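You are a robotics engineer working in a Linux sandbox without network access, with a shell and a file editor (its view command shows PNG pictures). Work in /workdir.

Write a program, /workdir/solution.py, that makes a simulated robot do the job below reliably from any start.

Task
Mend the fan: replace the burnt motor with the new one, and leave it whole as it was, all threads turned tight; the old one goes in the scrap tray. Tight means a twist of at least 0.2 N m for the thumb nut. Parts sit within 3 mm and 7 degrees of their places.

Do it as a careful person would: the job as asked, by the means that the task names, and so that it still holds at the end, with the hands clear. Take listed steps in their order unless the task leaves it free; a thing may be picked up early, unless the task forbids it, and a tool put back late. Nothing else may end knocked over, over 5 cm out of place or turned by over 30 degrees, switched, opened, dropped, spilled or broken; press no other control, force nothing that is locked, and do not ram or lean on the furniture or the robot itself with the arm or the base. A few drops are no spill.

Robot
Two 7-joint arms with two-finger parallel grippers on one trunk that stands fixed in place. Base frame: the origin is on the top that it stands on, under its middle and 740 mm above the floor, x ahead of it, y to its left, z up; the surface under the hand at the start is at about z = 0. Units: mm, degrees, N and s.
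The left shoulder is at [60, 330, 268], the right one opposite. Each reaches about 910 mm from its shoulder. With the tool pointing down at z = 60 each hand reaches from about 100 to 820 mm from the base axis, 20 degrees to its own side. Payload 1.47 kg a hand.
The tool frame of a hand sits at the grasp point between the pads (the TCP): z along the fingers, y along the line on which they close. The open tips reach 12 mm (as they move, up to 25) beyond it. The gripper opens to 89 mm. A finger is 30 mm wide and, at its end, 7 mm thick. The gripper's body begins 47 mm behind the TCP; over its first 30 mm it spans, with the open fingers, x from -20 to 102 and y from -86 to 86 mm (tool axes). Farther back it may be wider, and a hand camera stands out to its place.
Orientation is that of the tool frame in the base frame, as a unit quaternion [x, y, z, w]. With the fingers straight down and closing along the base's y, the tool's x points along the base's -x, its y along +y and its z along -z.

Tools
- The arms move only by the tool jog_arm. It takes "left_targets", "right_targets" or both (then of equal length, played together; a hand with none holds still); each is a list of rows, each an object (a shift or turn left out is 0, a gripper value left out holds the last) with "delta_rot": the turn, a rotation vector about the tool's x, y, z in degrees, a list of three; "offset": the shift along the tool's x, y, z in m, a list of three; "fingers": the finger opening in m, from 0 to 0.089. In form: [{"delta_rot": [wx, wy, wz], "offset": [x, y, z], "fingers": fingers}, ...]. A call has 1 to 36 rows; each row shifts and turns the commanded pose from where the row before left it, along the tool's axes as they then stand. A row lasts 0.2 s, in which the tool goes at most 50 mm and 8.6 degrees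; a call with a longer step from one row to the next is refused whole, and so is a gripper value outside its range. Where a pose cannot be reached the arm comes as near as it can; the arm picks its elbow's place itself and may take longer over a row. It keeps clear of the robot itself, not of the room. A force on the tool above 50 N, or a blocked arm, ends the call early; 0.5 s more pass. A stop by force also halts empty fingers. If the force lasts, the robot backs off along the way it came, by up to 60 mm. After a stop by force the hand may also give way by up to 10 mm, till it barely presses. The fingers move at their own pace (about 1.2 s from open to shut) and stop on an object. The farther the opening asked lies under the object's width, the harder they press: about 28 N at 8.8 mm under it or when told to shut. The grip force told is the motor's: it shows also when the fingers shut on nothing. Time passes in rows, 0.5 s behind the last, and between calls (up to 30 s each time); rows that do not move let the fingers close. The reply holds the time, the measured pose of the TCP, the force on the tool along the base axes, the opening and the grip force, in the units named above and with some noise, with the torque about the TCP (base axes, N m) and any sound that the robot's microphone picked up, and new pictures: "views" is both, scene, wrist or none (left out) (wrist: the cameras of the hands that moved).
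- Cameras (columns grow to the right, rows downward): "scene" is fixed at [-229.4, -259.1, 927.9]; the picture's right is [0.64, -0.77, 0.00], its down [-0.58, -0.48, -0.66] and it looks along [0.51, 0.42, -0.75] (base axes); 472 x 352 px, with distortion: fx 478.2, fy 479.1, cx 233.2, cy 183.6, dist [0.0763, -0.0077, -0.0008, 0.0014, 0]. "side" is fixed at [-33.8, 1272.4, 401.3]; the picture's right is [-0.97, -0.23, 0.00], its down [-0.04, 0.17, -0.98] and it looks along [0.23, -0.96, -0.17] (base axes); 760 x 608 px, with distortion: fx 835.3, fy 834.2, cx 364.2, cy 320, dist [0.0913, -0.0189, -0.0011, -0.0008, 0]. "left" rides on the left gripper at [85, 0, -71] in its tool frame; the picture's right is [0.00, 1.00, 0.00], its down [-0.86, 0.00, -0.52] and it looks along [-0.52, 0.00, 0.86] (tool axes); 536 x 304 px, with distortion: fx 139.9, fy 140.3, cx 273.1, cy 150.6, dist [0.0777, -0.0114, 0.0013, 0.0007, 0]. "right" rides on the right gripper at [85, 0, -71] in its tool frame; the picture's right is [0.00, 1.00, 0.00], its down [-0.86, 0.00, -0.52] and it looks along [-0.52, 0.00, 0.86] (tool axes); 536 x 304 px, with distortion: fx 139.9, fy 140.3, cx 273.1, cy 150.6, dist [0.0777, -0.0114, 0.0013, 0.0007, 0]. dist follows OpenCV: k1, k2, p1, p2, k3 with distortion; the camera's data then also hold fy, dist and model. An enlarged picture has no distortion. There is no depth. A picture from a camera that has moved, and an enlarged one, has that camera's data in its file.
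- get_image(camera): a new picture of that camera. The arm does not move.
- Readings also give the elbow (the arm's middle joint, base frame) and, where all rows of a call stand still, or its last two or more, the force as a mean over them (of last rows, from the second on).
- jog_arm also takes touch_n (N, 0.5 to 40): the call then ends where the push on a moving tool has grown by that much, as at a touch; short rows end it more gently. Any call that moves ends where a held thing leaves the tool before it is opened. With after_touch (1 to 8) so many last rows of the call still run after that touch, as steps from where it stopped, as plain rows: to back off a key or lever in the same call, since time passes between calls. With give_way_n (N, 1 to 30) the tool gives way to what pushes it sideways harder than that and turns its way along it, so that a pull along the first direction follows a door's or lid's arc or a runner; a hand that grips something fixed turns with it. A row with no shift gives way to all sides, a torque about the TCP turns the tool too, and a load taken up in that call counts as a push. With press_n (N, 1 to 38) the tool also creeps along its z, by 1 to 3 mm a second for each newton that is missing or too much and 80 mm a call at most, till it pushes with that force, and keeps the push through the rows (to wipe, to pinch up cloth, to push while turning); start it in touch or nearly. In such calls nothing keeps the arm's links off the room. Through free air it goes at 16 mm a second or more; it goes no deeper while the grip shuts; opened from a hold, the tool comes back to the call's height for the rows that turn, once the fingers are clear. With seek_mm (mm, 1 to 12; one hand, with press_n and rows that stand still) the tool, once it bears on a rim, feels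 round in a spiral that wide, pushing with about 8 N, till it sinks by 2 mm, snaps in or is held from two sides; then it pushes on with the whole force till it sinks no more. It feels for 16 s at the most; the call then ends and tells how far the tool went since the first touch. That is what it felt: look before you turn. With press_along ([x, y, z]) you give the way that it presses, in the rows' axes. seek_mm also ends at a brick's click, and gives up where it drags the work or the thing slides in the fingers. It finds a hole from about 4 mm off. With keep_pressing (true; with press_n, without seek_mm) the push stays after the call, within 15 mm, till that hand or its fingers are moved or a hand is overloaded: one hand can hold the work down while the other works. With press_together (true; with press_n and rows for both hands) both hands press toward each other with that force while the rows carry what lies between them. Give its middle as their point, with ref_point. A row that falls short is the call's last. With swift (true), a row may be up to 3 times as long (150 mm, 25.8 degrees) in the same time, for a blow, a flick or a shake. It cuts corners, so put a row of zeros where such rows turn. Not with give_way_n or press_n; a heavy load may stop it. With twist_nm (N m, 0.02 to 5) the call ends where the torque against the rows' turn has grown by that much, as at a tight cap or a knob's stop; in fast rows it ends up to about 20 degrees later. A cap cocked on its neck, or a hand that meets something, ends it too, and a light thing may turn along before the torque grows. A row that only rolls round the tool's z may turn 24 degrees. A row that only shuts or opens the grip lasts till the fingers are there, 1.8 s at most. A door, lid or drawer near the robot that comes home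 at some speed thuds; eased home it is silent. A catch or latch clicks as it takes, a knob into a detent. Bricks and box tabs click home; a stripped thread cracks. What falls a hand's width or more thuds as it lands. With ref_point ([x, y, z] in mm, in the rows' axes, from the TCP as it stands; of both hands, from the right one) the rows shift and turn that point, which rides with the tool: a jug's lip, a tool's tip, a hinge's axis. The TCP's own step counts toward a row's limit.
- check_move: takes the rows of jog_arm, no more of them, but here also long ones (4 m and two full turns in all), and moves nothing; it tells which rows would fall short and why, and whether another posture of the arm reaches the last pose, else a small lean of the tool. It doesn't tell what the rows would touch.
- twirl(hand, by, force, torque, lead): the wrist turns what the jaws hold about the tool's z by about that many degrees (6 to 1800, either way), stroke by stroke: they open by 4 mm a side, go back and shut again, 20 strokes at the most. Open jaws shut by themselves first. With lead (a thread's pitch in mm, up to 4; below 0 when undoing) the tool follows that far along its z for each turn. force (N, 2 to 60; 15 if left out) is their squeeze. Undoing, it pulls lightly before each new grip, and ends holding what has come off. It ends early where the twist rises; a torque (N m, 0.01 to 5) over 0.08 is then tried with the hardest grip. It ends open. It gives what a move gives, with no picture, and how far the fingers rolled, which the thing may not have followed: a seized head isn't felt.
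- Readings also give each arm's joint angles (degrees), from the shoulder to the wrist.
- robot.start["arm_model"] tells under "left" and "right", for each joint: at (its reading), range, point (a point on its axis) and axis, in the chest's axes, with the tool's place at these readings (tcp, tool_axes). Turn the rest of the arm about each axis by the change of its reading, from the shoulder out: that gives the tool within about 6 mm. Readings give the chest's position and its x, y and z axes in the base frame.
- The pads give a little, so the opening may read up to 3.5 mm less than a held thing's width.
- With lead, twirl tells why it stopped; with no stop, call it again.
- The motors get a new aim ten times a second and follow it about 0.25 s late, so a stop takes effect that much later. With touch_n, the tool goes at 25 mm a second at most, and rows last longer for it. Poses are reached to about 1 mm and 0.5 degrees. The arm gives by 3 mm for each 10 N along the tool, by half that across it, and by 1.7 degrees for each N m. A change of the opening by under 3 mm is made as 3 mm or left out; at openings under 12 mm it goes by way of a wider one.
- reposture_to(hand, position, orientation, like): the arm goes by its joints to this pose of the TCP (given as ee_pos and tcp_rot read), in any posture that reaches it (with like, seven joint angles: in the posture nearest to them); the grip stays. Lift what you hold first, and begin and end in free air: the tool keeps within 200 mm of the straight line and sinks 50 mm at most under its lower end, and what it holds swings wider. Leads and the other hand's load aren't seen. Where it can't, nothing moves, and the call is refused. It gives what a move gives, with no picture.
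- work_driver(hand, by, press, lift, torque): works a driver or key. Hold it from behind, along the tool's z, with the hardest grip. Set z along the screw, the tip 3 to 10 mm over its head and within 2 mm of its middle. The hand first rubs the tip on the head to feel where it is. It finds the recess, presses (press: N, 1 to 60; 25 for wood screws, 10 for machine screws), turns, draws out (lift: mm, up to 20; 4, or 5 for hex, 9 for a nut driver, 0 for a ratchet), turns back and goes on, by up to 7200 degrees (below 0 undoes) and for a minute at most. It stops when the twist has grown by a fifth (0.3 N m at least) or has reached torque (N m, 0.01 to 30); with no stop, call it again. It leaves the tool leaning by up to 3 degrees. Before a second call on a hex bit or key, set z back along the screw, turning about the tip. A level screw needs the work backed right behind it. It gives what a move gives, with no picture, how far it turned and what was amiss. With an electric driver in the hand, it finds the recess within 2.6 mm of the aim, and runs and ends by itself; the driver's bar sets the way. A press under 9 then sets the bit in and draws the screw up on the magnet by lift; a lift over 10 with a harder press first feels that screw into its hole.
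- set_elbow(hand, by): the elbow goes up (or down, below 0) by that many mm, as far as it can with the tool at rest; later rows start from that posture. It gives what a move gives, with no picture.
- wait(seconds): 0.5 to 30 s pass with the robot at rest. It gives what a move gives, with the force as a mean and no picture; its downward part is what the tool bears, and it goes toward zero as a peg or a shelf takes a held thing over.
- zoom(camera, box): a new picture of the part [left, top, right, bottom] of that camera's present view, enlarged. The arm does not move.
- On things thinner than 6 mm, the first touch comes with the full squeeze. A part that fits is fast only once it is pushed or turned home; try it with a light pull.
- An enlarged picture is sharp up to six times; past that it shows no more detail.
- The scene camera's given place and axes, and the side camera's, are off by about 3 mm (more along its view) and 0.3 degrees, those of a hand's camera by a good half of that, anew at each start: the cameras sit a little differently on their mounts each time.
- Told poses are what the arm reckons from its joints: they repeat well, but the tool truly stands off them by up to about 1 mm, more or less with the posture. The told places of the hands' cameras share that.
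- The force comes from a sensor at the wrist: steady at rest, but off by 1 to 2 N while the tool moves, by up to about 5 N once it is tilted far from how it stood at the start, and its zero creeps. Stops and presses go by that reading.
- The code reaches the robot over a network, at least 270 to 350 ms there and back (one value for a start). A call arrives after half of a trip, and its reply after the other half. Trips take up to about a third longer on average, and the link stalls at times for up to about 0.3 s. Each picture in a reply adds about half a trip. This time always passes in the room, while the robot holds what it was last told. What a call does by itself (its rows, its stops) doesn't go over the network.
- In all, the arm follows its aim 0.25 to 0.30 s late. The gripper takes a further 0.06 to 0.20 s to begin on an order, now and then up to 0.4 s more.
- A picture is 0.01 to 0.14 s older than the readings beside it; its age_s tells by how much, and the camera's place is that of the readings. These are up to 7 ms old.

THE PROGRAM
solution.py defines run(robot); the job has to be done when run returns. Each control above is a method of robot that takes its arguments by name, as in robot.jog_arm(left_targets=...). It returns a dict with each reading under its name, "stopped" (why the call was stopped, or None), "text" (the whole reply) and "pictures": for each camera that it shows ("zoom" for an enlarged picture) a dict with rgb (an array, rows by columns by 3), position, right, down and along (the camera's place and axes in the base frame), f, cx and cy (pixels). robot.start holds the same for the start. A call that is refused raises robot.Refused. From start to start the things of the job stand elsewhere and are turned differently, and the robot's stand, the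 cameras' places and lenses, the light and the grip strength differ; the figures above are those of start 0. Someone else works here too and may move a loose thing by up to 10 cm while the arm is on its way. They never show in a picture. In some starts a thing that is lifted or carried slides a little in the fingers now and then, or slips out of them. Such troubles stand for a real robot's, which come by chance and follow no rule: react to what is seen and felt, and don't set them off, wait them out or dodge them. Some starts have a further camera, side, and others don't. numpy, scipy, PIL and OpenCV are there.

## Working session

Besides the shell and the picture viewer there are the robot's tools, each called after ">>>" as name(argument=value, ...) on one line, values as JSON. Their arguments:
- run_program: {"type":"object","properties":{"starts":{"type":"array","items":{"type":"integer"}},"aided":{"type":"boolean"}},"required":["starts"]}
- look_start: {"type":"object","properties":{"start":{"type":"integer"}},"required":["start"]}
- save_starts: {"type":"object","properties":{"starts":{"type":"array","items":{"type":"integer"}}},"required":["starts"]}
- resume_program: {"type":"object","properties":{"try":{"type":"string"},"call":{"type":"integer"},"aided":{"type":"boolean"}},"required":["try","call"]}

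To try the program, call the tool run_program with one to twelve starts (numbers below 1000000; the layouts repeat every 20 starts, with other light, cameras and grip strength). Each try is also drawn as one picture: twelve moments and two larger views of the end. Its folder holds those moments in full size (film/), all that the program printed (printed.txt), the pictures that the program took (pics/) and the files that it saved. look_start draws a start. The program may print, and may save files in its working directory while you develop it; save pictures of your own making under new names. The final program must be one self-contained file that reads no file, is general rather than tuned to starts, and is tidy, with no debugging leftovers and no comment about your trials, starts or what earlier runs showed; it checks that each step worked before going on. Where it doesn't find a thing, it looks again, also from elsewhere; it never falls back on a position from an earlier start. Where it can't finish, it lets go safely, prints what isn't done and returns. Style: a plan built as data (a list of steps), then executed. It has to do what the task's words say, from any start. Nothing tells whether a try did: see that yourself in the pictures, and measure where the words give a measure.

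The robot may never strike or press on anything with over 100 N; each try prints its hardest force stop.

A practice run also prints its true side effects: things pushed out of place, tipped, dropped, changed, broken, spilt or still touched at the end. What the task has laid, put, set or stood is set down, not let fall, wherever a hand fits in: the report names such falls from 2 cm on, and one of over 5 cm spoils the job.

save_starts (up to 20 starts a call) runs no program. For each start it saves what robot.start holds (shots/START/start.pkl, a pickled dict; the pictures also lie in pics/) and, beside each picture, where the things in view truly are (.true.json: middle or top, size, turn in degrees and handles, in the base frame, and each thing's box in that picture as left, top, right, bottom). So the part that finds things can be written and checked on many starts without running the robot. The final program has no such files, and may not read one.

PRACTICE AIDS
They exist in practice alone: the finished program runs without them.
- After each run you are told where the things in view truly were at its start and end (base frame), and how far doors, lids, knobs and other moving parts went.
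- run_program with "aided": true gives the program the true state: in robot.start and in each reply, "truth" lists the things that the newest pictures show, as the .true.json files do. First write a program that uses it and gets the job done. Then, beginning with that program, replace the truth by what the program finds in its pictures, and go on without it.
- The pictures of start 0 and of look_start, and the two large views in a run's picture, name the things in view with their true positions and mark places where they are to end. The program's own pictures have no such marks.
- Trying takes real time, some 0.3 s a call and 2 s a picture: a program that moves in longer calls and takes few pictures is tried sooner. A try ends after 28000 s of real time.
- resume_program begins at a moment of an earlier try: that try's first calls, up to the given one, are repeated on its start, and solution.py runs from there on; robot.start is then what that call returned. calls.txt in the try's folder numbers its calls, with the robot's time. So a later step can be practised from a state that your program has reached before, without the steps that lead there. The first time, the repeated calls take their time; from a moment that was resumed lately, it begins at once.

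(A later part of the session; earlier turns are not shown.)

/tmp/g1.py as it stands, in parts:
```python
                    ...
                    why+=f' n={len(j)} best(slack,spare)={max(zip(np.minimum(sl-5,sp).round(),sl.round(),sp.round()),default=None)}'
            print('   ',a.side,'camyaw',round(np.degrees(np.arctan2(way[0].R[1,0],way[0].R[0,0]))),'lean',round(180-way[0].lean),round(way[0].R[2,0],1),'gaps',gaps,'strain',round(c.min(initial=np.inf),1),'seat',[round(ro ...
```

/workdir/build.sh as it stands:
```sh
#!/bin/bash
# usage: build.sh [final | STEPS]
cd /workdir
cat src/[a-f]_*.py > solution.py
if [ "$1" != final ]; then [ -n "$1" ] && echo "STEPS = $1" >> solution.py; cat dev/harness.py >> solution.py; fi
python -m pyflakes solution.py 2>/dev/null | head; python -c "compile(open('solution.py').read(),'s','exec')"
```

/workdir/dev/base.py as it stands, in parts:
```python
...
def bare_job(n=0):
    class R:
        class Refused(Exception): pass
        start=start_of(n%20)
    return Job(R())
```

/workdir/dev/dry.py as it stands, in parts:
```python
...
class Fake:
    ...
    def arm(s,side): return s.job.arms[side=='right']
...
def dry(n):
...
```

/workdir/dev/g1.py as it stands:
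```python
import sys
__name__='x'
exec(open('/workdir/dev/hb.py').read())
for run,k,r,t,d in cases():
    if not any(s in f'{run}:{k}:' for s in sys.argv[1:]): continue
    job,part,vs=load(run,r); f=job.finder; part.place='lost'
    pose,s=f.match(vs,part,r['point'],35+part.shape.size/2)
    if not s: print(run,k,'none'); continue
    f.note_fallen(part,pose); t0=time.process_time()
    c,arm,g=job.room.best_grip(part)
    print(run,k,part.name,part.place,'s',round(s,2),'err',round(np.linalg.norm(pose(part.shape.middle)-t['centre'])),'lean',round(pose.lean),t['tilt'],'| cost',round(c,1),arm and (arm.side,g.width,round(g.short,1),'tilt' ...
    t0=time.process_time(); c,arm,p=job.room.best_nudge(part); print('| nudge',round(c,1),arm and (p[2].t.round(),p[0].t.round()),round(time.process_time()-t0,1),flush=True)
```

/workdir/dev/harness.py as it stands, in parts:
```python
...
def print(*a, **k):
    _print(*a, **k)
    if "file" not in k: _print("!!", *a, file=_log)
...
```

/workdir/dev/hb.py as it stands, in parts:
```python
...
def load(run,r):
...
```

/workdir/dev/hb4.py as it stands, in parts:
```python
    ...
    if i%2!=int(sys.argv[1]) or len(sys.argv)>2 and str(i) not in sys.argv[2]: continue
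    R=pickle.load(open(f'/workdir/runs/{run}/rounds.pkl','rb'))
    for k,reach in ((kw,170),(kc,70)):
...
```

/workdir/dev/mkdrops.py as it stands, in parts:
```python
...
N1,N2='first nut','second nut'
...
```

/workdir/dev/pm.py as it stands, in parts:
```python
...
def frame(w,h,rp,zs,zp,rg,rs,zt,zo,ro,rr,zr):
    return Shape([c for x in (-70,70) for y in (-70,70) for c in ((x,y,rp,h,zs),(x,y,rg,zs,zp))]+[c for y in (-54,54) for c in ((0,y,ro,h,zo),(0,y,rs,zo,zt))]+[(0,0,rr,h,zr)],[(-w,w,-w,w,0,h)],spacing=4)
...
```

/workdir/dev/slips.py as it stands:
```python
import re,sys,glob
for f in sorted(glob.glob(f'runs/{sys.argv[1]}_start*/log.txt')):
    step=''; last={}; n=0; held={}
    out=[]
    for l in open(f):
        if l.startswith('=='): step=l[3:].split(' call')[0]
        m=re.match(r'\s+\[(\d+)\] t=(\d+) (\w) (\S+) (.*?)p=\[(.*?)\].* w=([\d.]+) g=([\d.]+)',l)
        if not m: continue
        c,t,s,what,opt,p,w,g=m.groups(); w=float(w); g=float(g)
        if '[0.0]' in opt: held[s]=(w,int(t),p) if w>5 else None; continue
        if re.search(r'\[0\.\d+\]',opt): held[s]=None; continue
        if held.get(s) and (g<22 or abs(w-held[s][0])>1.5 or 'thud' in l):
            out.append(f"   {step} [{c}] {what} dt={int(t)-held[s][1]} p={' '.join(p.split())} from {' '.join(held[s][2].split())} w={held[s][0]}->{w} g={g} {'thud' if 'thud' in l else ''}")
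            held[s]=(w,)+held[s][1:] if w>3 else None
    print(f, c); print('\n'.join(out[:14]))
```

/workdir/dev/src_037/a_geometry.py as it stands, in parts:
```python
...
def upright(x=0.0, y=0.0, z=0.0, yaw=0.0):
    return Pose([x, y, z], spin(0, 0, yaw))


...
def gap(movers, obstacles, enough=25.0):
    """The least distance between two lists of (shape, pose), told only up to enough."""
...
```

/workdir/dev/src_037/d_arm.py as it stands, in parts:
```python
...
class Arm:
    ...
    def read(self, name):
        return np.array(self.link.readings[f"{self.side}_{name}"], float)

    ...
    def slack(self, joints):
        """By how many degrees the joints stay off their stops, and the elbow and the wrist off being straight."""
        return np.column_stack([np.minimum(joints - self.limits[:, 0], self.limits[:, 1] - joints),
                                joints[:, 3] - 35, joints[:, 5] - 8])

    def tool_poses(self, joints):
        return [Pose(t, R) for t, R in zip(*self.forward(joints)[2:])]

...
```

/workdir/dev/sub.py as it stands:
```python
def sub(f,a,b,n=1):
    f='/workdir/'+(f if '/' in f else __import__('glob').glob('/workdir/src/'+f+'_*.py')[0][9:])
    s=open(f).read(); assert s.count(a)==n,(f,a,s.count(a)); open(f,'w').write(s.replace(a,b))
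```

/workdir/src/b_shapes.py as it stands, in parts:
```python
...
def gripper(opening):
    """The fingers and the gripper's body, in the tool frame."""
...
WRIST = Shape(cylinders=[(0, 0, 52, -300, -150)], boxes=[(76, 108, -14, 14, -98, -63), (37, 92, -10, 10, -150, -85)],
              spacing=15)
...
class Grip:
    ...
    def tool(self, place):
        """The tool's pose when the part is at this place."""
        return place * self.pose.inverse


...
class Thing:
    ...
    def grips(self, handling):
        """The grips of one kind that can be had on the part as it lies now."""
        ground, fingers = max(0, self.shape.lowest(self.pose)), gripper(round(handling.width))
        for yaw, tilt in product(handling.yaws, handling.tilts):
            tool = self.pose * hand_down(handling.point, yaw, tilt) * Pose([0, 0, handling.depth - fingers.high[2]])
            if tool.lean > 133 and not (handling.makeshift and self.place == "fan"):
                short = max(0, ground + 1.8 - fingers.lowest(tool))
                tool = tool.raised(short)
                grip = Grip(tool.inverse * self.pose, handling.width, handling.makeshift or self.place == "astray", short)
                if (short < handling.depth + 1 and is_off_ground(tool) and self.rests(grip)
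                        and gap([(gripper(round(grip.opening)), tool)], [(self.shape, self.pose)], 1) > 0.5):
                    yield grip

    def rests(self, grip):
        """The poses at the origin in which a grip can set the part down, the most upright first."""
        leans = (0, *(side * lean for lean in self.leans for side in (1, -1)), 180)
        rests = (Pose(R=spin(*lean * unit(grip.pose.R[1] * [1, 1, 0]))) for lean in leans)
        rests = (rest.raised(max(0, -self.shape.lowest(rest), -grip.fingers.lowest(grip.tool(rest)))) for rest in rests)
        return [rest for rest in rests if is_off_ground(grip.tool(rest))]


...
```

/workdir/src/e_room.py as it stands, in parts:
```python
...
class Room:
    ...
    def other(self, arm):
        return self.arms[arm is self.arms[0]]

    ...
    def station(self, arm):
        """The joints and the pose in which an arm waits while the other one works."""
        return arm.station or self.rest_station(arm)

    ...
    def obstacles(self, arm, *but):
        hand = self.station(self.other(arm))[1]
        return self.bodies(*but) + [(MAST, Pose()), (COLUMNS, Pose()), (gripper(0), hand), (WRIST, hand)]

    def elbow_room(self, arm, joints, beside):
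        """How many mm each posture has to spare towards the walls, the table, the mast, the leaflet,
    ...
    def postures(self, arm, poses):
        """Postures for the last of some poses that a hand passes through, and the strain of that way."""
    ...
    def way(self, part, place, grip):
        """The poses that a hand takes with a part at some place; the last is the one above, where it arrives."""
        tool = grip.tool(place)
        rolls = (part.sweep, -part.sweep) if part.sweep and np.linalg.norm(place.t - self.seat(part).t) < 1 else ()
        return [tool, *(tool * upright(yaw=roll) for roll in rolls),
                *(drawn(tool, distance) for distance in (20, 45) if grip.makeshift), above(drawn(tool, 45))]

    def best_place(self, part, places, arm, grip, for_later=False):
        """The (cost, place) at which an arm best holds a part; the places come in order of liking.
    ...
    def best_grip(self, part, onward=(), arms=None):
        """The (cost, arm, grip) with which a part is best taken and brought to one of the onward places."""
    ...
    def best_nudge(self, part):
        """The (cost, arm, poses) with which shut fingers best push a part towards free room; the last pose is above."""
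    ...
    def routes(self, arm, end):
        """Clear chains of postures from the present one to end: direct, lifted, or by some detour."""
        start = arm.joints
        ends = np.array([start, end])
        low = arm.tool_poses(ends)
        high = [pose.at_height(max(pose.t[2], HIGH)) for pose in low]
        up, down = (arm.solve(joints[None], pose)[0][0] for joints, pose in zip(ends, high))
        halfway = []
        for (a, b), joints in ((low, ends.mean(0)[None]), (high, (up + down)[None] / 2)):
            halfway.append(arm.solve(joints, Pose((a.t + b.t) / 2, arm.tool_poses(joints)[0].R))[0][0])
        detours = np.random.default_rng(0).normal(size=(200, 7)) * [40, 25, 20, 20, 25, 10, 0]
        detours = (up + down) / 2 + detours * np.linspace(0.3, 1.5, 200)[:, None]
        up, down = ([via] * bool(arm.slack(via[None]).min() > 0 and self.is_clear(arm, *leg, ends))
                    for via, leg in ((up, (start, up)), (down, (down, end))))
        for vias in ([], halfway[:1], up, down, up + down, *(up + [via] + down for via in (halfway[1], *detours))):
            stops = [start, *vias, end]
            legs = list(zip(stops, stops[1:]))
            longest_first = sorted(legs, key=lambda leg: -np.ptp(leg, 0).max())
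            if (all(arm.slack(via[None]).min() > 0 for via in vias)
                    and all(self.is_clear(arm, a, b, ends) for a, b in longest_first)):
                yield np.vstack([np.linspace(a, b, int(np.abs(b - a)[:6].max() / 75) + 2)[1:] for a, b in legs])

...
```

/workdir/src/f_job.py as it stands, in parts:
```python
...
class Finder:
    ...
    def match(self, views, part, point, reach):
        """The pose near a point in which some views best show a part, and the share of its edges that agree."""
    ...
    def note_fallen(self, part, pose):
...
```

```bash
cd /workdir; cat dev/dry.py | head -70; cat dev/dryall.sh; grep "found \|^!!" runs/034_start19/log.txt | head -8 | cut -c1-200; grep "found \|^!!\|look_round" runs/037_start12/log.txt | tail -12 | cut -c1-200;  grep "found \|^!!\|look_round\|hunt" runs/037_start28/log.txt | head -8 | cut -c1-200
```

```text
import os; os.environ['OMP_NUM_THREADS']=os.environ['OPENBLAS_NUM_THREADS']='1'
exec(open('/workdir/dev/base.py').read())
V=int(os.environ.get('V',0)); JIT=int(os.environ.get('JIT',0))
class Fake:
    class Refused(Exception): pass
    def __init__(s,n):
        s.start=start_of(n); s.n=n; s.t=0; s.log=[]
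    def reply(s,arm,j,pose,stopped=None,**kw):
        lim=np.minimum(j-arm.limits[:,0],arm.limits[:,1]-j).min()
        if lim<0: s.log.append(f'LIMIT {arm.side} {j.round()}')
        r={arm.side+'_joint angles':j,arm.side+'_ee_pos':pose.t,arm.side+'_tcp_rot':Rotation.from_matrix(pose.R).as_quat(),'stopped':stopped,'text':'heard'}
        r.update({arm.side+'_'+k:v for k,v in kw.items()}); return r
    def arm(s,side): return s.job.arms[side=='right']
    def reposture_to(s,hand,position,orientation,like):
        a=s.arm(hand); p=Pose(position,Rotation.from_quat(orientation).as_matrix()); j,ok=a.solve(np.array([like]),p); s.t+=3
        if V>1: print('     swing',hand,p.t.round(),j[0].round())
        return s.reply(a,j[0],p)
    def check_move(s,**k): return {'text':'every row is in reach','stopped':None}
    def twirl(s,hand,by,**k):
        a=s.arm(hand); s.t+=165
        if by<0: return s.reply(a,a.joints,a.pose,'come off',grip_width=24.8,gripper_force=28)
        return s.reply(a,a.joints,a.pose.raised(-8),'twist',grip_width=37,gripper_force=0)
    def jog_arm(s,left_targets=None,right_targets=None,touch_n=None,twist_nm=None):
        a=s.arm('left' if left_targets else 'right'); p=a.pose; j=a.joints[None]; kw={}; stopped=None; s.t+=.8
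        for row in left_targets or right_targets:
            s.t+=.2
            q=p*Pose(np.array(row.get('offset',[0,0,0]))*1000,spin(*row.get('delta_rot',[0,0,0])))
            if 'fingers' in row:
                w=row['fingers']*1000; part=s.part
                if w<3 and part is not None and a.pose.t[2]<150 and a.grip : kw=dict(grip_width=a.grip.width,gripper_force=28)
                else: kw=dict(grip_width=w,gripper_force=0)
            if twist_nm and s.step=='screw_on' and s.part.turns>5.8 and abs(a.pose.turn_to(q)[2])>30: stopped='twist'
            if touch_n:
                if a.load and q.t[2]<p.t[2]:
                    c=q*a.grip.pose; seat=s.job.room.seat(a.load)
                    z=seat.t[2]+{NUT:6,GUARD:5}.get(a.load.shape,0) if np.linalg.norm((c.t-seat.t)[:2])<5 else 4 if a.load.name=='burnt motor' else 0
                    if c.t[2]<z: stopped='as much as was asked'
                elif a.load and s.step=='snap_on' and np.linalg.norm((q*a.grip.pose).t-s.job.room.seat(a.load).t)<9: stopped='as much as was asked'
                elif a.way_back and min(q([15,0,24])[2],q([-15,0,24])[2])<6: stopped='as much as was asked'
            if stopped: break
            j=j+np.eye(7)[6]*row.get('delta_rot',[0,0,0])[2]*-a.outward
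            p=q; j,ok=a.solve(j,p)
            if not ok[0]: s.log.append('UNREACHED')
        kw['ft_torque']=[0,0,.3*(kw.get('grip_width',a.opening)<30)]
        return s.reply(a,j[0],p,stopped,**kw)
Arm.push=lambda s,*a,**k: True
LAY=[(110,321,282,-164,503,170),(160,194,308,-5,427,118),(10,26,137,157,394,52),(-40,230,105,-1,481,-110),(110,351,236,178,511,83),(160,189,411,-147,436,35),(-40,176,150,-78,510,-62),(60,270,242,0,474,20),(10,228,210,-152,462,13),(60,323,91,-40,518,110),(60,251,367,78,459,63),(60,184,297,63,425,45),(60,311,303,70,472,20),(60,212,359,145,471,82),(-140,72,138,-161,435,-94),(60,245,206,-64,473,-67),(110,295,269,-140,518,142),(10,193,243,66,437,-81),(10,59,213,-141,493,-66),(-40,144,159,-75,398,3)]
def setup(n):
    T=truth_of(n%20); P={'truth':list(T.values())}
    yf,mx,my,ma,lx,ly=LAY[n%20]
    poses={'frame':upright(180,yf),'leaflet':truth_pose(P,'leaflet'),'new motor':upright(mx,my,0,ma+90)*Pose([-14,0,0])}
    poses['tray']=upright(240,yf-360)
    if JIT:
        rng=np.random.default_rng(n+1000*JIT)
        for _ in range(200):
            a=rng.uniform(0,6.3); p=upright(*(poses['new motor'].t[:2]+rng.uniform(30,100)*np.array([np.cos(a),np.sin(a)])),0,rng.uniform(0,360))
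            if p.t[0]>0 and gap([(NEW_MOTOR,p)],[(FRAME,poses['frame']),(LEAFLET,poses['leaflet']),(MAST,Pose()),(COLUMNS,Pose())],40)>=30: poses['new motor']=p; break
    return poses,yf
def dry(n):
    poses,yf=setup(n); robot=Fake(n); job=Job(robot); robot.job=job; room=job.room; F=job.finder
    def survey(missing):
        for arm in room.arms: room.go(arm,hand_down([425,arm.outward*370,HIGH],arm.outward*10))
        room.low[1]=min(room.low[1],yf-646); room.high=np.maximum(room.high,[638,yf+648,0])
        for t in missing: room.note(t,poses[t.name])
    F.survey=survey; F.check=lambda *a: None; F.check_grip=lambda a: None; F.sits=lambda *a: True
    class C:
        lookup=Chart.lookup; low=np.array([-100,-800]); cell=3; grid=np.stack(np.meshgrid(np.arange(-100,700,3.),np.arange(-800,900,3.),indexing='ij'),-1)
        def layer(s,*a):
            g=s.grid; m=((g[...,0]>-65)&(g[...,0]<625)&(g[...,1]>yf-640)&(g[...,1]<yf+655)).astype(np.uint8)
            for sh,p in [(job.things[k].shape,p) for k,p in poses.items()]+[(MAST,Pose())]:
(timeout 1500 python dev/dry.py 0 1 2 3 4 5 6 7 8 9 > /tmp/a.txt 2>&1 &  timeout 1500 python dev/dry.py 10 11 12 13 14 15 16 17 18 19 > /tmp/b.txt 2>&1; wait); cat /tmp/a.txt /tmp/b.txt | uniq -c
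!! Beginning a step again: the wheel slipped out of the fingers
    found wheel fan [180.9 -43.2  70. ] y-0.5 mid [182.1 -44.2  84.7] cpu 60 TRUE [([181.0, -43.0, 86.0], 0)]
!! Beginning a step again: the first nut slipped out of the fingers
    found first nut astray [-21.2 -78.5   5.9] y53.8 l48.6 mid [-17.6 -73.5  11.4] cpu 11 TRUE [([180.0, 13.0, 60.0], 0), ([-18.0, -74.0, 11.0], 49)]
!! Beginning a step again: no hand can get at the first nut
    found first nut astray [-21.5 -78.6   5.5] y54.2 l48.0 mid [-18.  -73.6  11. ] cpu 10 TRUE [([180.0, 13.0, 60.0], 0), ([-18.0, -74.0, 11.0], 49)]
!! Beginning a step again: no hand can get at the first nut
    found first nut astray [-21.4 -78.6   5.7] y54.2 l48.3 mid [-17.8 -73.6  11.1] cpu 11 TRUE [([180.0, 13.0, 60.0], 0), ([-18.0, -74.0, 11.0], 49)]
    look_round [168.7 173.8  10. ] 122 [601, 604]
    found bridge astray [172.8 173.8  12.4] y8.9 l180.0 mid [172.8 173.8   6.1] cpu 7 TRUE []
!! Beginning a step again: no hand can get at the bridge
    look_round [172.8 173.8   0. ] 170 [606, 609]
    look_round [178.8 173.8  10. ] 122 [611, 614]
    found bridge astray [172.5 174.5  12.2] y91.3 l176.9 mid [172.6 174.2   5.9] cpu 9 TRUE []
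!! Beginning a step again: no hand can get at the bridge
    look_round [172.6 174.2   0. ] 170 [616, 619]
    look_round [178.6 174.2  10. ] 122 [621, 624]
    found bridge astray [172.7 174.1  12.9] y105.4 l177.4 mid [172.7 173.8   6.6] cpu 8 TRUE []
!! Giving up: no hand can get at the bridge
!! Not done: put in bridge; screw on first nut; screw on second nut; put in wheel; snap on guard; clear hands
!! Beginning a step again: the guard slipped out of the fingers
    hunt guard last [223.8  33.7 341.1] y38.6
    look_round [223.8  33.8   0. ] 170 [669, 671]
    look_round [247.8  77.8  10. ] 181 [673, 675]
    look_round [223.8  33.8 105. ] 181 [677, 679]
    look_round [ 8. 31. 10.] 181 [689, 691]
    look_round [  -1. -464.   10.] 181 [710, 715]
    look_round [ 188. -290.   10.] 181 [722, 724]
```

```bash
cd /workdir; sed -i "s/'err',round(np.linalg.norm(pose(part.shape.middle)-t\['centre'\])),'lean',round(pose.lean),t\['tilt'\]/'err',t and round(np.linalg.norm(pose(part.shape.middle)-t['centre'])),'lean',round(pose.lean),t and t['tilt']/; s/round(g.short,1)/round(float(g.short),1)/" dev/g1.py
cat > dev/g2.py <<'EOF'
import sys
__name__='x'
exec(open('/workdir/dev/hb.py').read())
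def case(run,k,reach=None):
    r=pickle.load(open(f'/workdir/runs/{run}/rounds.pkl','rb'))[k]
    job,part,vs=load(run,r); f=job.finder; part.place='lost'
    pose,s=f.match(vs,part,r['point'],reach or 35+part.shape.size/2); f.note_fallen(part,pose)
    print(run,k,part.name,part.place,round(s,2),pose.t,round(pose.lean)); return job,part
def report(job,part):
    for h in part.handlings:
        gs=list(part.grips(h)); cs=[(job.room.best_place(part,[part.pose],a,g)[0],a.side,round(180-g.tool(part.pose).lean),round(part.rests(g)[0].lean)) for g in gs for a in job.arms]
        print('  ',h.width,np.round(h.point),len(gs),sorted(cs)[:2])
    t0=time.process_time(); c,a,g=job.room.best_grip(part); print('  best',c,a and (a.side,g.width,round(180-g.tool(part.pose).lean),[round(x.lean) for x in part.rests(g)]),round(time.process_time()-t0,1))
    c,a,p=job.room.best_nudge(part); print('  nudge',c,a and (p[2].t,p[0].t))
if len(sys.argv)>1:
  for a in sys.argv[1:]:
    run,k=a.split(':'); report(*case(run,int(k)))
EOF
export OMP_NUM_THREADS=1 OPENBLAS_NUM_THREADS=1; (python dev/g2.py 037_start12:-1 037_start28:1 > /tmp/h0.txt 2>&1 &  python dev/g2.py 034_start19:3 037_start9:3 > /tmp/h1.txt 2>&1; wait); cat /tmp/h0.txt /tmp/h1.txt | sed 's/np.float64//g' | cut -c1-170
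```

```text
037_start12 -1 bridge astray 0.94 [172.72 173.82  12.5 ] 180
   34 [0 0 5] 0 []
   34 [0 0 0] 18 [(inf, 'left', 4, 180), (inf, 'left', 4, 180)]
   34 [0 0 8] 6 [(inf, 'left', 4, 180), (inf, 'left', 4, 180)]
   34 [  0 -46   0] 18 [(inf, 'left', 4, 180), (inf, 'left', 4, 180)]
   34 [  0 -46   8] 6 [(inf, 'left', 4, 180), (inf, 'left', 4, 180)]
   34 [ 0 46  0] 18 [(inf, 'left', 4, 180), (inf, 'left', 4, 180)]
   34 [ 0 46  8] 6 [(inf, 'left', 4, 180), (inf, 'left', 4, 180)]
  best inf None 0.4
  nudge 24.6010756807343 (array([256.74, 173.82,  29.5 ]), array([186.74, 173.82,  29.5 ]))
037_start28 1 guard astray 0.85 [235.81   3.98  61.56] 51
   32 [ 0  0 14] 0 []
   32 [ 0  0 19] 12 [((4.201581283500479), 'left', 38, 0), ((4.22324728575629), 'right', 38, 0)]
   32 [ 0  0 24] 35 [((2.8749696026006024), 'left', 26, 0), ((2.8956191774878275), 'right', 26, 0)]
   14.7 [-70 -70   6] 4 [((3.526324871038686), 'left', 34, 0), ((12.584044507649722), 'right', 34, 0)]
   14.7 [-70  70   6] 9 [(inf, 'left', 34, 0), (inf, 'left', 34, 0)]
   14.7 [ 70 -70   6] 13 [(inf, 'left', 34, 0), (inf, 'left', 34, 0)]
   14.7 [70 70  6] 14 [((1.4134309226865063), 'left', 33, 0), ((1.4147140923250423), 'left', 34, 0)]
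  best 48.56031208712152 ('left', 32, 26, [0, 30, 30, 55, 70]) 0.9
  nudge 36.32107715350917 (array([155.11, -65.44, 147.2 ]), array([190.11,  -4.82, 147.2 ]))
034_start19 3 first nut astray 0.97 [-21.42 -78.32   5.91] 48
   24.8 [0 0 3] 0 []
   24.8 [ 0.  0. 12.] 99 [(inf, 'left', 2, 0), (inf, 'left', 4, 100)]
  best inf None 0.5
  nudge inf None
037_start9 3 bridge astray 0.7 [408.19 -99.12  12.5 ] 180
   34 [0 0 5] 0 []
   34 [0 0 0] 18 [(inf, 'left', 4, 180), (inf, 'left', 4, 180)]
   34 [0 0 8] 6 [(inf, 'left', 4, 180), (inf, 'left', 4, 180)]
   34 [  0 -46   0] 18 [(inf, 'left', 4, 180), (inf, 'left', 4, 180)]
   34 [  0 -46   8] 6 [(inf, 'left', 4, 180), (inf, 'left', 4, 180)]
   34 [ 0 46  0] 18 [((1.6348066615055203), 'right', 46, 65), ((1.6360206284199796), 'right', 36, 78)]
   34 [ 0 46  8] 6 [((2.0291028480624695), 'left', 14, 180), ((2.0291071996345327), 'left', 4, 180)]
  best 75.96954603917348 ('right', 34, 34, [65, 78, 180]) 0.4
  nudge 39.36616786177198 (array([ 367.42, -169.74,   29.5 ]), array([ 402.42, -109.12,   29.5 ]))
```

```bash
cd /workdir; cat > /tmp/q.py <<'EOF'
import sys; sys.argv=sys.argv[:1]
exec(open('/workdir/dev/g2.py').read())
job,part=case('034_start19',3); room=job.room; arm=job.arms[1]
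from collections import Counter
C=Counter()
for g in part.grips(part.handlings[1]):
    poses=room.way(part,part.pose,g); obs=room.obstacles(arm,part)
    gs=[min(gap([(gripper(round(g.opening)),p),(WRIST,p)],[o]) for o in obs) for p in poses]
    j,c=room.postures(arm,poses)
    j0=arm.postures(poses[0])
    C[(min(gs)>6,len(j0)>0,np.isfinite(c).any())]+=1
    if min(gs)>6 and len(j0) and C[(True,True,False)]<6: print(np.round(gs), arm.slack(j0).min(1).round(), room.elbow_room(arm,j0,room.station(room.other(arm))[0]).round())
print(C)
# reach map for an upright nut
job=bare_job(0); room=job.room; nut=job.things['first nut']; nut.place='table'
job.frame.pose=upright(180,300); room.low[1]=-700; room.high[1]=700
for x in (-50,-20,10,40,70,100,130):
    row=''
    for y in range(-640,1,32):
        nut.pose=upright(x,y); c=room.best_grip(nut)[0]; row+=' .' if c==np.inf else ' #' if c<40 else ' m'
    print(x,row,flush=True)
EOF
OMP_NUM_THREADS=1 python /tmp/q.py 2>&1 | tail -20
```

```text
034_start19 3 first nut astray 0.97 [-21.42 -78.32   5.91] 48
Counter({(np.False_, True, np.True_): 55, (np.False_, True, np.False_): 44})
-50  m # # # m m m m m m m m m m # # # # m . .
-20  m # # # m m m m . . . . m m # # # # . . .
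10  m # # # m m m . . . . . . m # # # # . . .
40  m # # # m m m . . . . . . m # # # # . . .
70  m # # # m m m . . . . . . m # # # # m . .
100  m # # # m m m . . . . . . m # # # # # m m
130  m # # # m m m m . . . . m m # # # # # # #
```

```bash
cd /workdir; sed -n 70,120p dev/dry.py; cat > /tmp/ed4.py <<'EOF'
exec(open('/workdir/dev/sub.py').read())
sub('e', '''        detours = (up + down) / 2 + detours * np.linspace(0.3, 1.5, 200)[:, None]
        up, down =''', '''        detours = detours * np.linspace(0.3, 1.5, 200)[:, None]
        level = [via for via in halfway[0] + detours if arm.load and abs(arm.tool_poses(via[None])[0].t[2] - 240) < 50]
        detours = (up + down) / 2 + detours
        up, down =''')
sub('e', '''        for vias in ([], halfway[:1], up, down, up + down, *(up + [via] + down for via in (halfway[1], *detours))):
''', '''        for vias in ([], halfway[:1], *([via] for via in level[:40]), up, down, up + down,
                     *(up + [via] + down for via in (halfway[1], *detours))):
''')
sub('e', '''"""Clear chains of postures from the present one to end: direct, lifted, or by some detour."""''',
 '''"""Clear chains of postures from the present one to end: direct, by a low detour, lifted, or by a high one."""''')
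sub('dev/dry.py', '''        if V>1: print('     swing\'''', '''        if a.load: s.carry=getattr(s,'carry',[])+[round(p.t[2])]
        if V>1: print('     swing\'''')
EOF
python /tmp/ed4.py
```

```text
            for sh,p in [(job.things[k].shape,p) for k,p in poses.items()]+[(MAST,Pose())]:
                cv2.fillConvexPoly(m,cv2.convexHull(np.int32((p(sh.points)[:,:2]-[-100,-800])/3)[:,::-1].copy()),0)
            for y in (-330,330): cv2.circle(m,((y+800)//3,160//3),25,0,-1)
            return m
    F.chart=C(); F.watch=lambda a: None
    global fit,calibrate
    fit=lambda v,sh,g,*a,**k:(g,.9); calibrate=lambda v,sh,p:(np.zeros(6),p); Arm.look=lambda *a,**k:None
    out=[]; t0=time.time(); bh=room.best_hold
    def best_hold(part):
        a,w=bh(part); out.append(f'hold:{a.side[0]}({w[0].t[0]:.0f},{w[0].t[1]:.0f},{np.degrees(np.arctan2(w[0].R[1,0],w[0].R[0,0])):.0f},{180-w[0].lean:.0f})'); return a,w
    room.best_hold=best_hold
    def hunt(part): out.append(f'HUNT({part.name},{part.pose.t.round()})'); F.note_fallen(part,part.pose)
    F.hunt=hunt; bg=room.best_grip
    def best_grip(part,*a,**k):
        r=bg(part,*a,**k)
        if sys._getframe(1).f_code.co_name=='reach' and (r[0]>25 or r[1] and r[2].width==71): out.append(f'[{part.name} cost {r[0]:.0f} {r[1] and r[1].side} mk {r[1] and r[2].makeshift} w {r[1] and r[2].width} lean {r[1] and round(180-r[2].tool(part.pose).lean)}]')
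        return r
    room.best_grip=best_grip
    for step,*names in PLAN:
        robot.step=step.__name__; robot.part=job.things[names[0]] if names and job.things[names[0]].handlings else None
        t1=time.time()
        try: job.carry_out(step,names)
        except Trouble as e: out.append(f'FAIL {step.__name__} {names} {e}'); break
        if robot.part and job.working and step is not Job.note_yaw:
            a=job.working[0]; p=robot.part
            out.append(f"{p.name.split()[0][:4]}:{a.side[0]}"+(f"({p.pose.t[0]:.0f},{p.pose.t[1]:.0f})" if p.place!='fan' else ''))
        if V: print('  ',step.__name__,names,out[-1:],round(time.time()-t1,1))
    print(n,f'yf={yf:.0f} motor={poses["new motor"].t[:2].round()} sim={robot.t:.0f} cpu={time.time()-t0:.0f}',' '.join(out),sorted(set(robot.log))[:4],flush=True)
if __name__=='__main__':
    for n in map(int,sys.argv[1:]): dry(n)
```

```bash
cd /workdir; python - <<'EOF'
exec(open('/workdir/dev/sub.py').read())
sub('dev/dry.py', """cpu={time.time()-t0:.0f}',""", """cpu={time.time()-t0:.0f} high={sum(z>300 for z in robot.carry)}/{len(robot.carry)}',""")
EOF
./build.sh final; python dev/lint.py solution.py | tail -8; bash dev/dryall.sh | cut -c1-230
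```

```text
unused local body in may_lie
unused local link in __init__
unused local views in note_yaw
unused local covers in note_yaw
unused local views in note_layout
unused globals {'run'}
unused methods []
long lines [(346, 122)]
      1 0 yf=110 motor=[317. 295.] sim=1276 cpu=19 high=0/16 hold:r(45,-79,105,55) guar:l(320,460) whee:r(194,-65) burn:r firs:r(320,103) seco:r(320,19) brid:r(341,-107) grom:r(320,166) burn:r(240,-250) new:r grom:r brid:r firs:r 
      1 1 yf=160 motor=[193. 294.] sim=1407 cpu=35 high=10/31 hold:r(45,-79,105,55) guar:l(320,460) whee:r(173,-23) burn:r firs:r(383,-170) seco:r(446,-191) brid:r(404,-275) grom:r(509,-170) burn:r(240,-200) [new motor cost 40 rig
      1 2 yf=10 motor=[ 31. 150.] sim=1370 cpu=32 high=5/21 hold:l(45,79,-105,55) guar:r(425,-275) whee:r(152,187) burn:r firs:r(236,-149) seco:r(173,-128) brid:r(404,-422) grom:r(299,-212) burn:l(218,-350) [new motor cost 32 righ
      1 3 yf=-40 motor=[230.  91.] sim=1304 cpu=22 high=0/16 hold:r(49,-85,120,63) guar:l(320,208) whee:l(194,-212) burn:l firs:l(320,-44) seco:l(320,-128) brid:l(488,208) grom:l(320,19) burn:r(240,-400) new:r grom:r brid:l firs:l
      1 4 yf=110 motor=[351. 250.] sim=1275 cpu=22 high=0/16 hold:r(45,-79,105,55) guar:l(341,418) whee:r(194,-65) burn:r firs:r(320,103) seco:r(320,19) brid:r(341,-128) grom:r(362,-23) burn:r(240,-250) new:r grom:r brid:r firs:r 
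      1 5 yf=160 motor=[181. 423.] sim=1357 cpu=35 high=2/21 hold:r(45,-79,105,55) guar:l(362,376) whee:r(173,-23) burn:r firs:r(278,19) seco:r(278,-44) brid:r(383,-275) grom:r(488,-254) burn:r(218,-200) [new motor cost 41 left mk
      1 6 yf=-40 motor=[162. 147.] sim=1299 cpu=22 high=0/16 hold:l(45,79,-105,55) guar:r(425,-401) whee:r(299,124) burn:r firs:l(320,-44) seco:l(320,-107) brid:l(152,-191) grom:l(320,19) burn:r(240,-400) new:r grom:r brid:l firs:
      1 7 yf=60 motor=[270. 228.] sim=1319 cpu=23 high=0/18 hold:r(45,-79,105,55) guar:l(362,355) whee:l(173,-128) burn:l firs:l(299,-65) seco:r(320,40) brid:r(320,-170) grom:r(173,208) burn:l(240,-300) new:r grom:r brid:r firs:r 
      1 8 yf=10 motor=[221. 222.] sim=1300 cpu=25 high=8/22 hold:r(49,-85,120,63) guar:l(362,355) whee:l(173,-170) burn:l firs:l(320,-65) seco:l(278,-128) brid:l(509,355) grom:l(341,-128) burn:l(218,-350) new:r grom:r brid:l firs:
      1 9 yf=60 motor=[314.  80.] sim=1317 cpu=21 high=0/17 hold:r(45,-79,105,55) guar:l(341,397) whee:l(173,-128) burn:l firs:l(320,-2) seco:r(299,-65) brid:r(173,208) grom:r(362,-44) burn:l(240,-300) new:l grom:l brid:r firs:r s
      1 10 yf=60 motor=[265. 364.] sim=1329 cpu=27 high=0/17 hold:r(45,-79,105,55) guar:l(404,397) whee:l(173,-128) burn:l firs:l(299,-65) seco:r(299,-128) brid:r(173,208) grom:r(341,-191) burn:l(240,-300) [new motor cost 22 right
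      1 11 yf=60 motor=[196. 291.] sim=1440 cpu=28 high=6/23 hold:r(45,-79,105,55) guar:l(362,376) whee:l(173,-128) burn:l firs:l(278,-86) seco:r(194,208) brid:r(404,-275) grom:r(299,-149) burn:l(240,-300) [new motor cost 38 right
      1 12 yf=60 motor=[324. 298.] sim=1326 cpu=23 high=0/18 hold:r(45,-79,105,55) guar:l(404,397) whee:l(173,-128) burn:l firs:l(320,61) seco:r(299,-65) brid:r(173,208) grom:r(320,124) burn:l(240,-300) new:r grom:r brid:r firs:r 
      1 13 yf=60 motor=[220. 370.] sim=1347 cpu=22 high=0/18 hold:r(45,-79,105,55) guar:l(362,418) whee:l(173,-128) burn:l firs:l(320,61) seco:r(299,-65) brid:r(173,208) grom:r(278,-128) burn:l(240,-300) [new motor cost 21 right m
      1 14 yf=-140 motor=[ 67. 151.] sim=1359 cpu=22 high=0/21 hold:l(45,79,-105,55) guar:r(215,61) whee:l(341,208) burn:l firs:l(446,187) seco:l(509,187) brid:l(383,313) grom:l(215,-275) burn:r(240,-500) [new motor cost 20 right 
      1 15 yf=60 motor=[232. 200.] sim=1318 cpu=26 high=0/17 hold:l(85,49,-150,63) guar:r(404,-422) whee:r(257,-128) burn:r firs:r(320,61) seco:r(341,124) brid:r(236,292) grom:r(320,-2) burn:l(240,-300) new:l grom:l brid:r firs:r 
      1 16 yf=110 motor=[286. 280.] sim=1275 cpu=24 high=0/16 hold:r(45,-79,105,55) guar:l(341,418) whee:r(194,-65) burn:r firs:r(320,103) seco:r(320,19) brid:r(341,-86) grom:r(362,61) burn:r(240,-250) new:r grom:r brid:r firs:r s
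      1 17 yf=10 motor=[206. 237.] sim=1319 cpu=24 high=6/20 hold:l(49,85,-120,63) guar:r(425,-422) whee:r(236,-170) burn:r firs:r(173,145) seco:r(236,145) brid:r(341,187) grom:r(131,187) burn:r(240,-350) new:r grom:r brid:r firs:
      1 18 yf=10 motor=[ 50. 224.] sim=1272 cpu=24 high=0/16 hold:l(49,85,-120,63) guar:r(236,208) whee:r(299,-149) burn:r firs:r(320,19) seco:r(341,-44) brid:r(404,-359) grom:r(320,82) burn:r(240,-350) [new motor cost 27 right mk
      1 19 yf=-40 motor=[130. 155.] sim=1357 cpu=28 high=4/22 hold:l(45,79,-105,55) guar:r(425,-338) whee:r(383,-506) burn:r firs:l(152,-191) seco:l(215,-191) brid:l(362,313) grom:l(215,103) burn:l(240,-400) new:r grom:r brid:l fi
```

```bash
cd /workdir; grep -c FAIL /tmp/a.txt /tmp/b.txt; grep -o "\['[A-Z].*" /tmp/a.txt /tmp/b.txt | head; cat dev/mkdrops.py dev/drops3.txt; python dev/slips.py 037 | cut -c1-150 | tail -32; python - <<'EOF'
exec(open('/workdir/dev/sub.py').read())
sub('b', '''                grip = Grip(tool.inverse * self.pose, handling.width, handling.makeshift or self.place == "astray", short)
''', '''                grip = Grip(tool.inverse * self.pose, handling.width,
                            handling.makeshift or self.place == "astray", short)
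''')
EOF
```

```text
/tmp/a.txt:0
/tmp/b.txt:0
"""Practice only: append to solution.py a table of deliberate let-gos, to exercise the recovery code."""
import pickle,sys,numpy as np
N1,N2='first nut','second nut'
STEP={'guard':('take_off','snap_on'),'wheel':('take_off','put_in'),N1:('unscrew','screw_on'),N2:('unscrew','screw_on'),'bridge':('take_off','put_in'),'grommet':('take_off','put_in'),'burnt motor':('scrap',),'new motor':(0,'put_in')}
T=eval(open(sys.argv[1]).read())
tab=[(np.array(pickle.load(open(f'/workdir/shots/{n}/start.pkl','rb'))['left_ee_pos']).tolist(),{(p,STEP[p][k]):(h,0,0) for p,k,h in d}) for n,d in T.items()]
open('/workdir/solution.py','a').write(f"\n_TAB = {tab!r}\ndef DROPS(job): return next((dict(d) for p, d in _TAB if np.linalg.norm(job.arms[0].pose.t - p) < 2), {{}})\n")
{1:[('new motor',1,150)],
2:[(N1,0,90),('grommet',1,150)],
9:[(N2,0,40),('bridge',1,160),('wheel',1,160)],
4:[('new motor',1,165)],
12:[('burnt motor',0,150),('bridge',1,140)]}
   unscrew ['first nut'] [166] jog_15 dt=4 p=179.7 6.6 99.7 from 180. 7.3 85.7 w=24.8->24.8 g=4.1 
   put_in ['grommet'] [433] jog_34 dt=17 p=182.4 57.4 69.9 from 320.5 122.8 26.7 w=13.6->24.8 g=27.5 
runs/037_start2/log.txt 896
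   unscrew ['first nut'] [175] jog_5 dt=14 p=179.6 -43.7 189.6 from 180.1 -43.6 86. w=24.3->0.0 g=20.4 thud
   put_in ['grommet'] [435] jog_5 dt=14 p=551.6 -234.8 176.8 from 551.9 -234.7 27.1 w=13.7->0.0 g=23.4 thud
   put_in ['grommet'] [575] jog_34 dt=24 p=179.8 11.8 65.1 from 550.9 -235.3 27. w=13.7->24.9 g=27.4 
runs/037_start28/log.txt 892
   put_in ['grommet'] [386] jog_34 dt=18 p=181.4 9.8 65.6 from 278. -173.1 27.4 w=14.0->24.8 g=27.7 
   snap_on ['guard'] [666] repo dt=15 p=222.5 33. 379.9 from 361.7 351.2 38.6 w=31.6->0.0 g=21.7 thud
runs/037_start4/log.txt 715
   put_in ['new motor'] [346] jog_5 dt=15 p=350.8 235.5 203.2 from 350.9 235.5 38.4 w=46.0->0.0 g=21.9 thud
   put_in ['grommet'] [400] jog_34 dt=19 p=179.8 110.5 65.3 from 340.5 -7.9 27.3 w=14.0->24.8 g=28.0 
runs/037_start46/log.txt 693
   put_in ['grommet'] [380] jog_34 dt=17 p=179. -43.1 65.2 from 318.6 -98.6 27.3 w=13.9->24.8 g=27.8 
runs/037_start47/log.txt 768
   unscrew ['second nut'] [255] repo dt=15 p=152.5 192.4 205.6 from 178.5 115.4 86. w=24.0->0.0 g=23.2 thud
   unscrew ['second nut'] [280] jog_7 dt=5 p=187. 216.9 167.5 from 209.2 216. 36. w=22.8->0.0 g=19.5 
   unscrew ['second nut'] [332] jog_12 dt=2 p=409. -344.1 53.7 from 409.3 -344.3 31.4 w=24.8->0.0 g=13.5 
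   put_in ['grommet'] [463] jog_34 dt=20 p=178.6 61.3 65.6 from 318.8 -16.5 27.5 w=14.0->24.8 g=27.6 
runs/037_start54/log.txt 697
   put_in ['grommet'] [393] jog_34 dt=20 p=182.8 -139.5 70.8 from 509.6 241.7 27.6 w=14.0->24.8 g=28.1 
runs/037_start57/log.txt 435
   put_in ['new motor'] [354] jog_4 dt=15 p=194.9 10.2 93.5 from 193.3 243.3 38.9 w=46.1->4.8 g=2.0 thud
   put_in ['new motor'] [355] jog_4 dt=16 p=195.2 10.1 93.6 from 193.3 243.3 38.9 w=4.8->0.0 g=21.7 
runs/037_start63/log.txt 706
   put_in ['grommet'] [376] jog_34 dt=20 p=180.6 -42.5 65.1 from 319.6 50.4 27.4 w=13.6->24.9 g=28.3 
runs/037_start9/log.txt 935
   unscrew ['second nut'] [255] jog_5 dt=11 p=180.5 119. 139.5 from 181. 118.3 86. w=23.9->0.0 g=22.7 
   put_in ['grommet'] [426] jog_34 dt=18 p=180.6 68.2 70.5 from 236.6 196.4 27.3 w=14.0->24.7 g=27.5 
   put_in ['bridge'] [448] jog_5 dt=14 p=363. -118.9 188.9 from 363. -118.4 29.2 w=34.1->0.0 g=16.7 thud
   put_in ['bridge'] [558] jog_12 dt=1 p=433.3 -146.4 39.7 from 433.4 -146.6 31. w=29.6->0.0 g=22.6 
   put_in ['wheel'] [848] jog_5 dt=14 p=214.7 -118.1 204.2 from 214.7 -118.2 44. w=17.9->0.0 g=22.8 thud
```

```bash
cd /workdir; sed -i 's/{(p,STEP\[p\]\[k\]):(h,0,0) for p,k,h in d}/{(p,STEP[p][k]):(h,*(xy or (0,0))) for p,k,h,*xy in d}/' dev/mkdrops.py
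cat > dev/drops4.txt <<'EOF'
{3:[('guard',0,150,65,-50),('bridge',0,170,60,35)],
6:[('wheel',0,150,55,50),('burnt motor',0,170,-50,55)],
8:[('guard',0,220,-25,85),('burnt motor',0,180,60,-60)],
15:[('wheel',0,200,-60,-55),('bridge',0,200,-65,-45)],
7:[('bridge',0,200,70,-60),('burnt motor',0,200,25,50)],
10:[('wheel',0,130,75,20),(N1,0,150,20,20),('grommet',0,150,30,20)],
16:[('guard',0,120,100,30),('wheel',0,170,30,65)],
0:[(N2,0,200,55,10),('bridge',0,150,10,55),('burnt motor',0,120,65,65)]}
EOF
rm -rf dev/src_038; cp -r src dev/src_038; ./build.sh 11 && python dev/mkdrops.py dev/drops4.txt; python -c "import ast;ast.parse(open('solution.py').read())"
```

```text
(no output)
```

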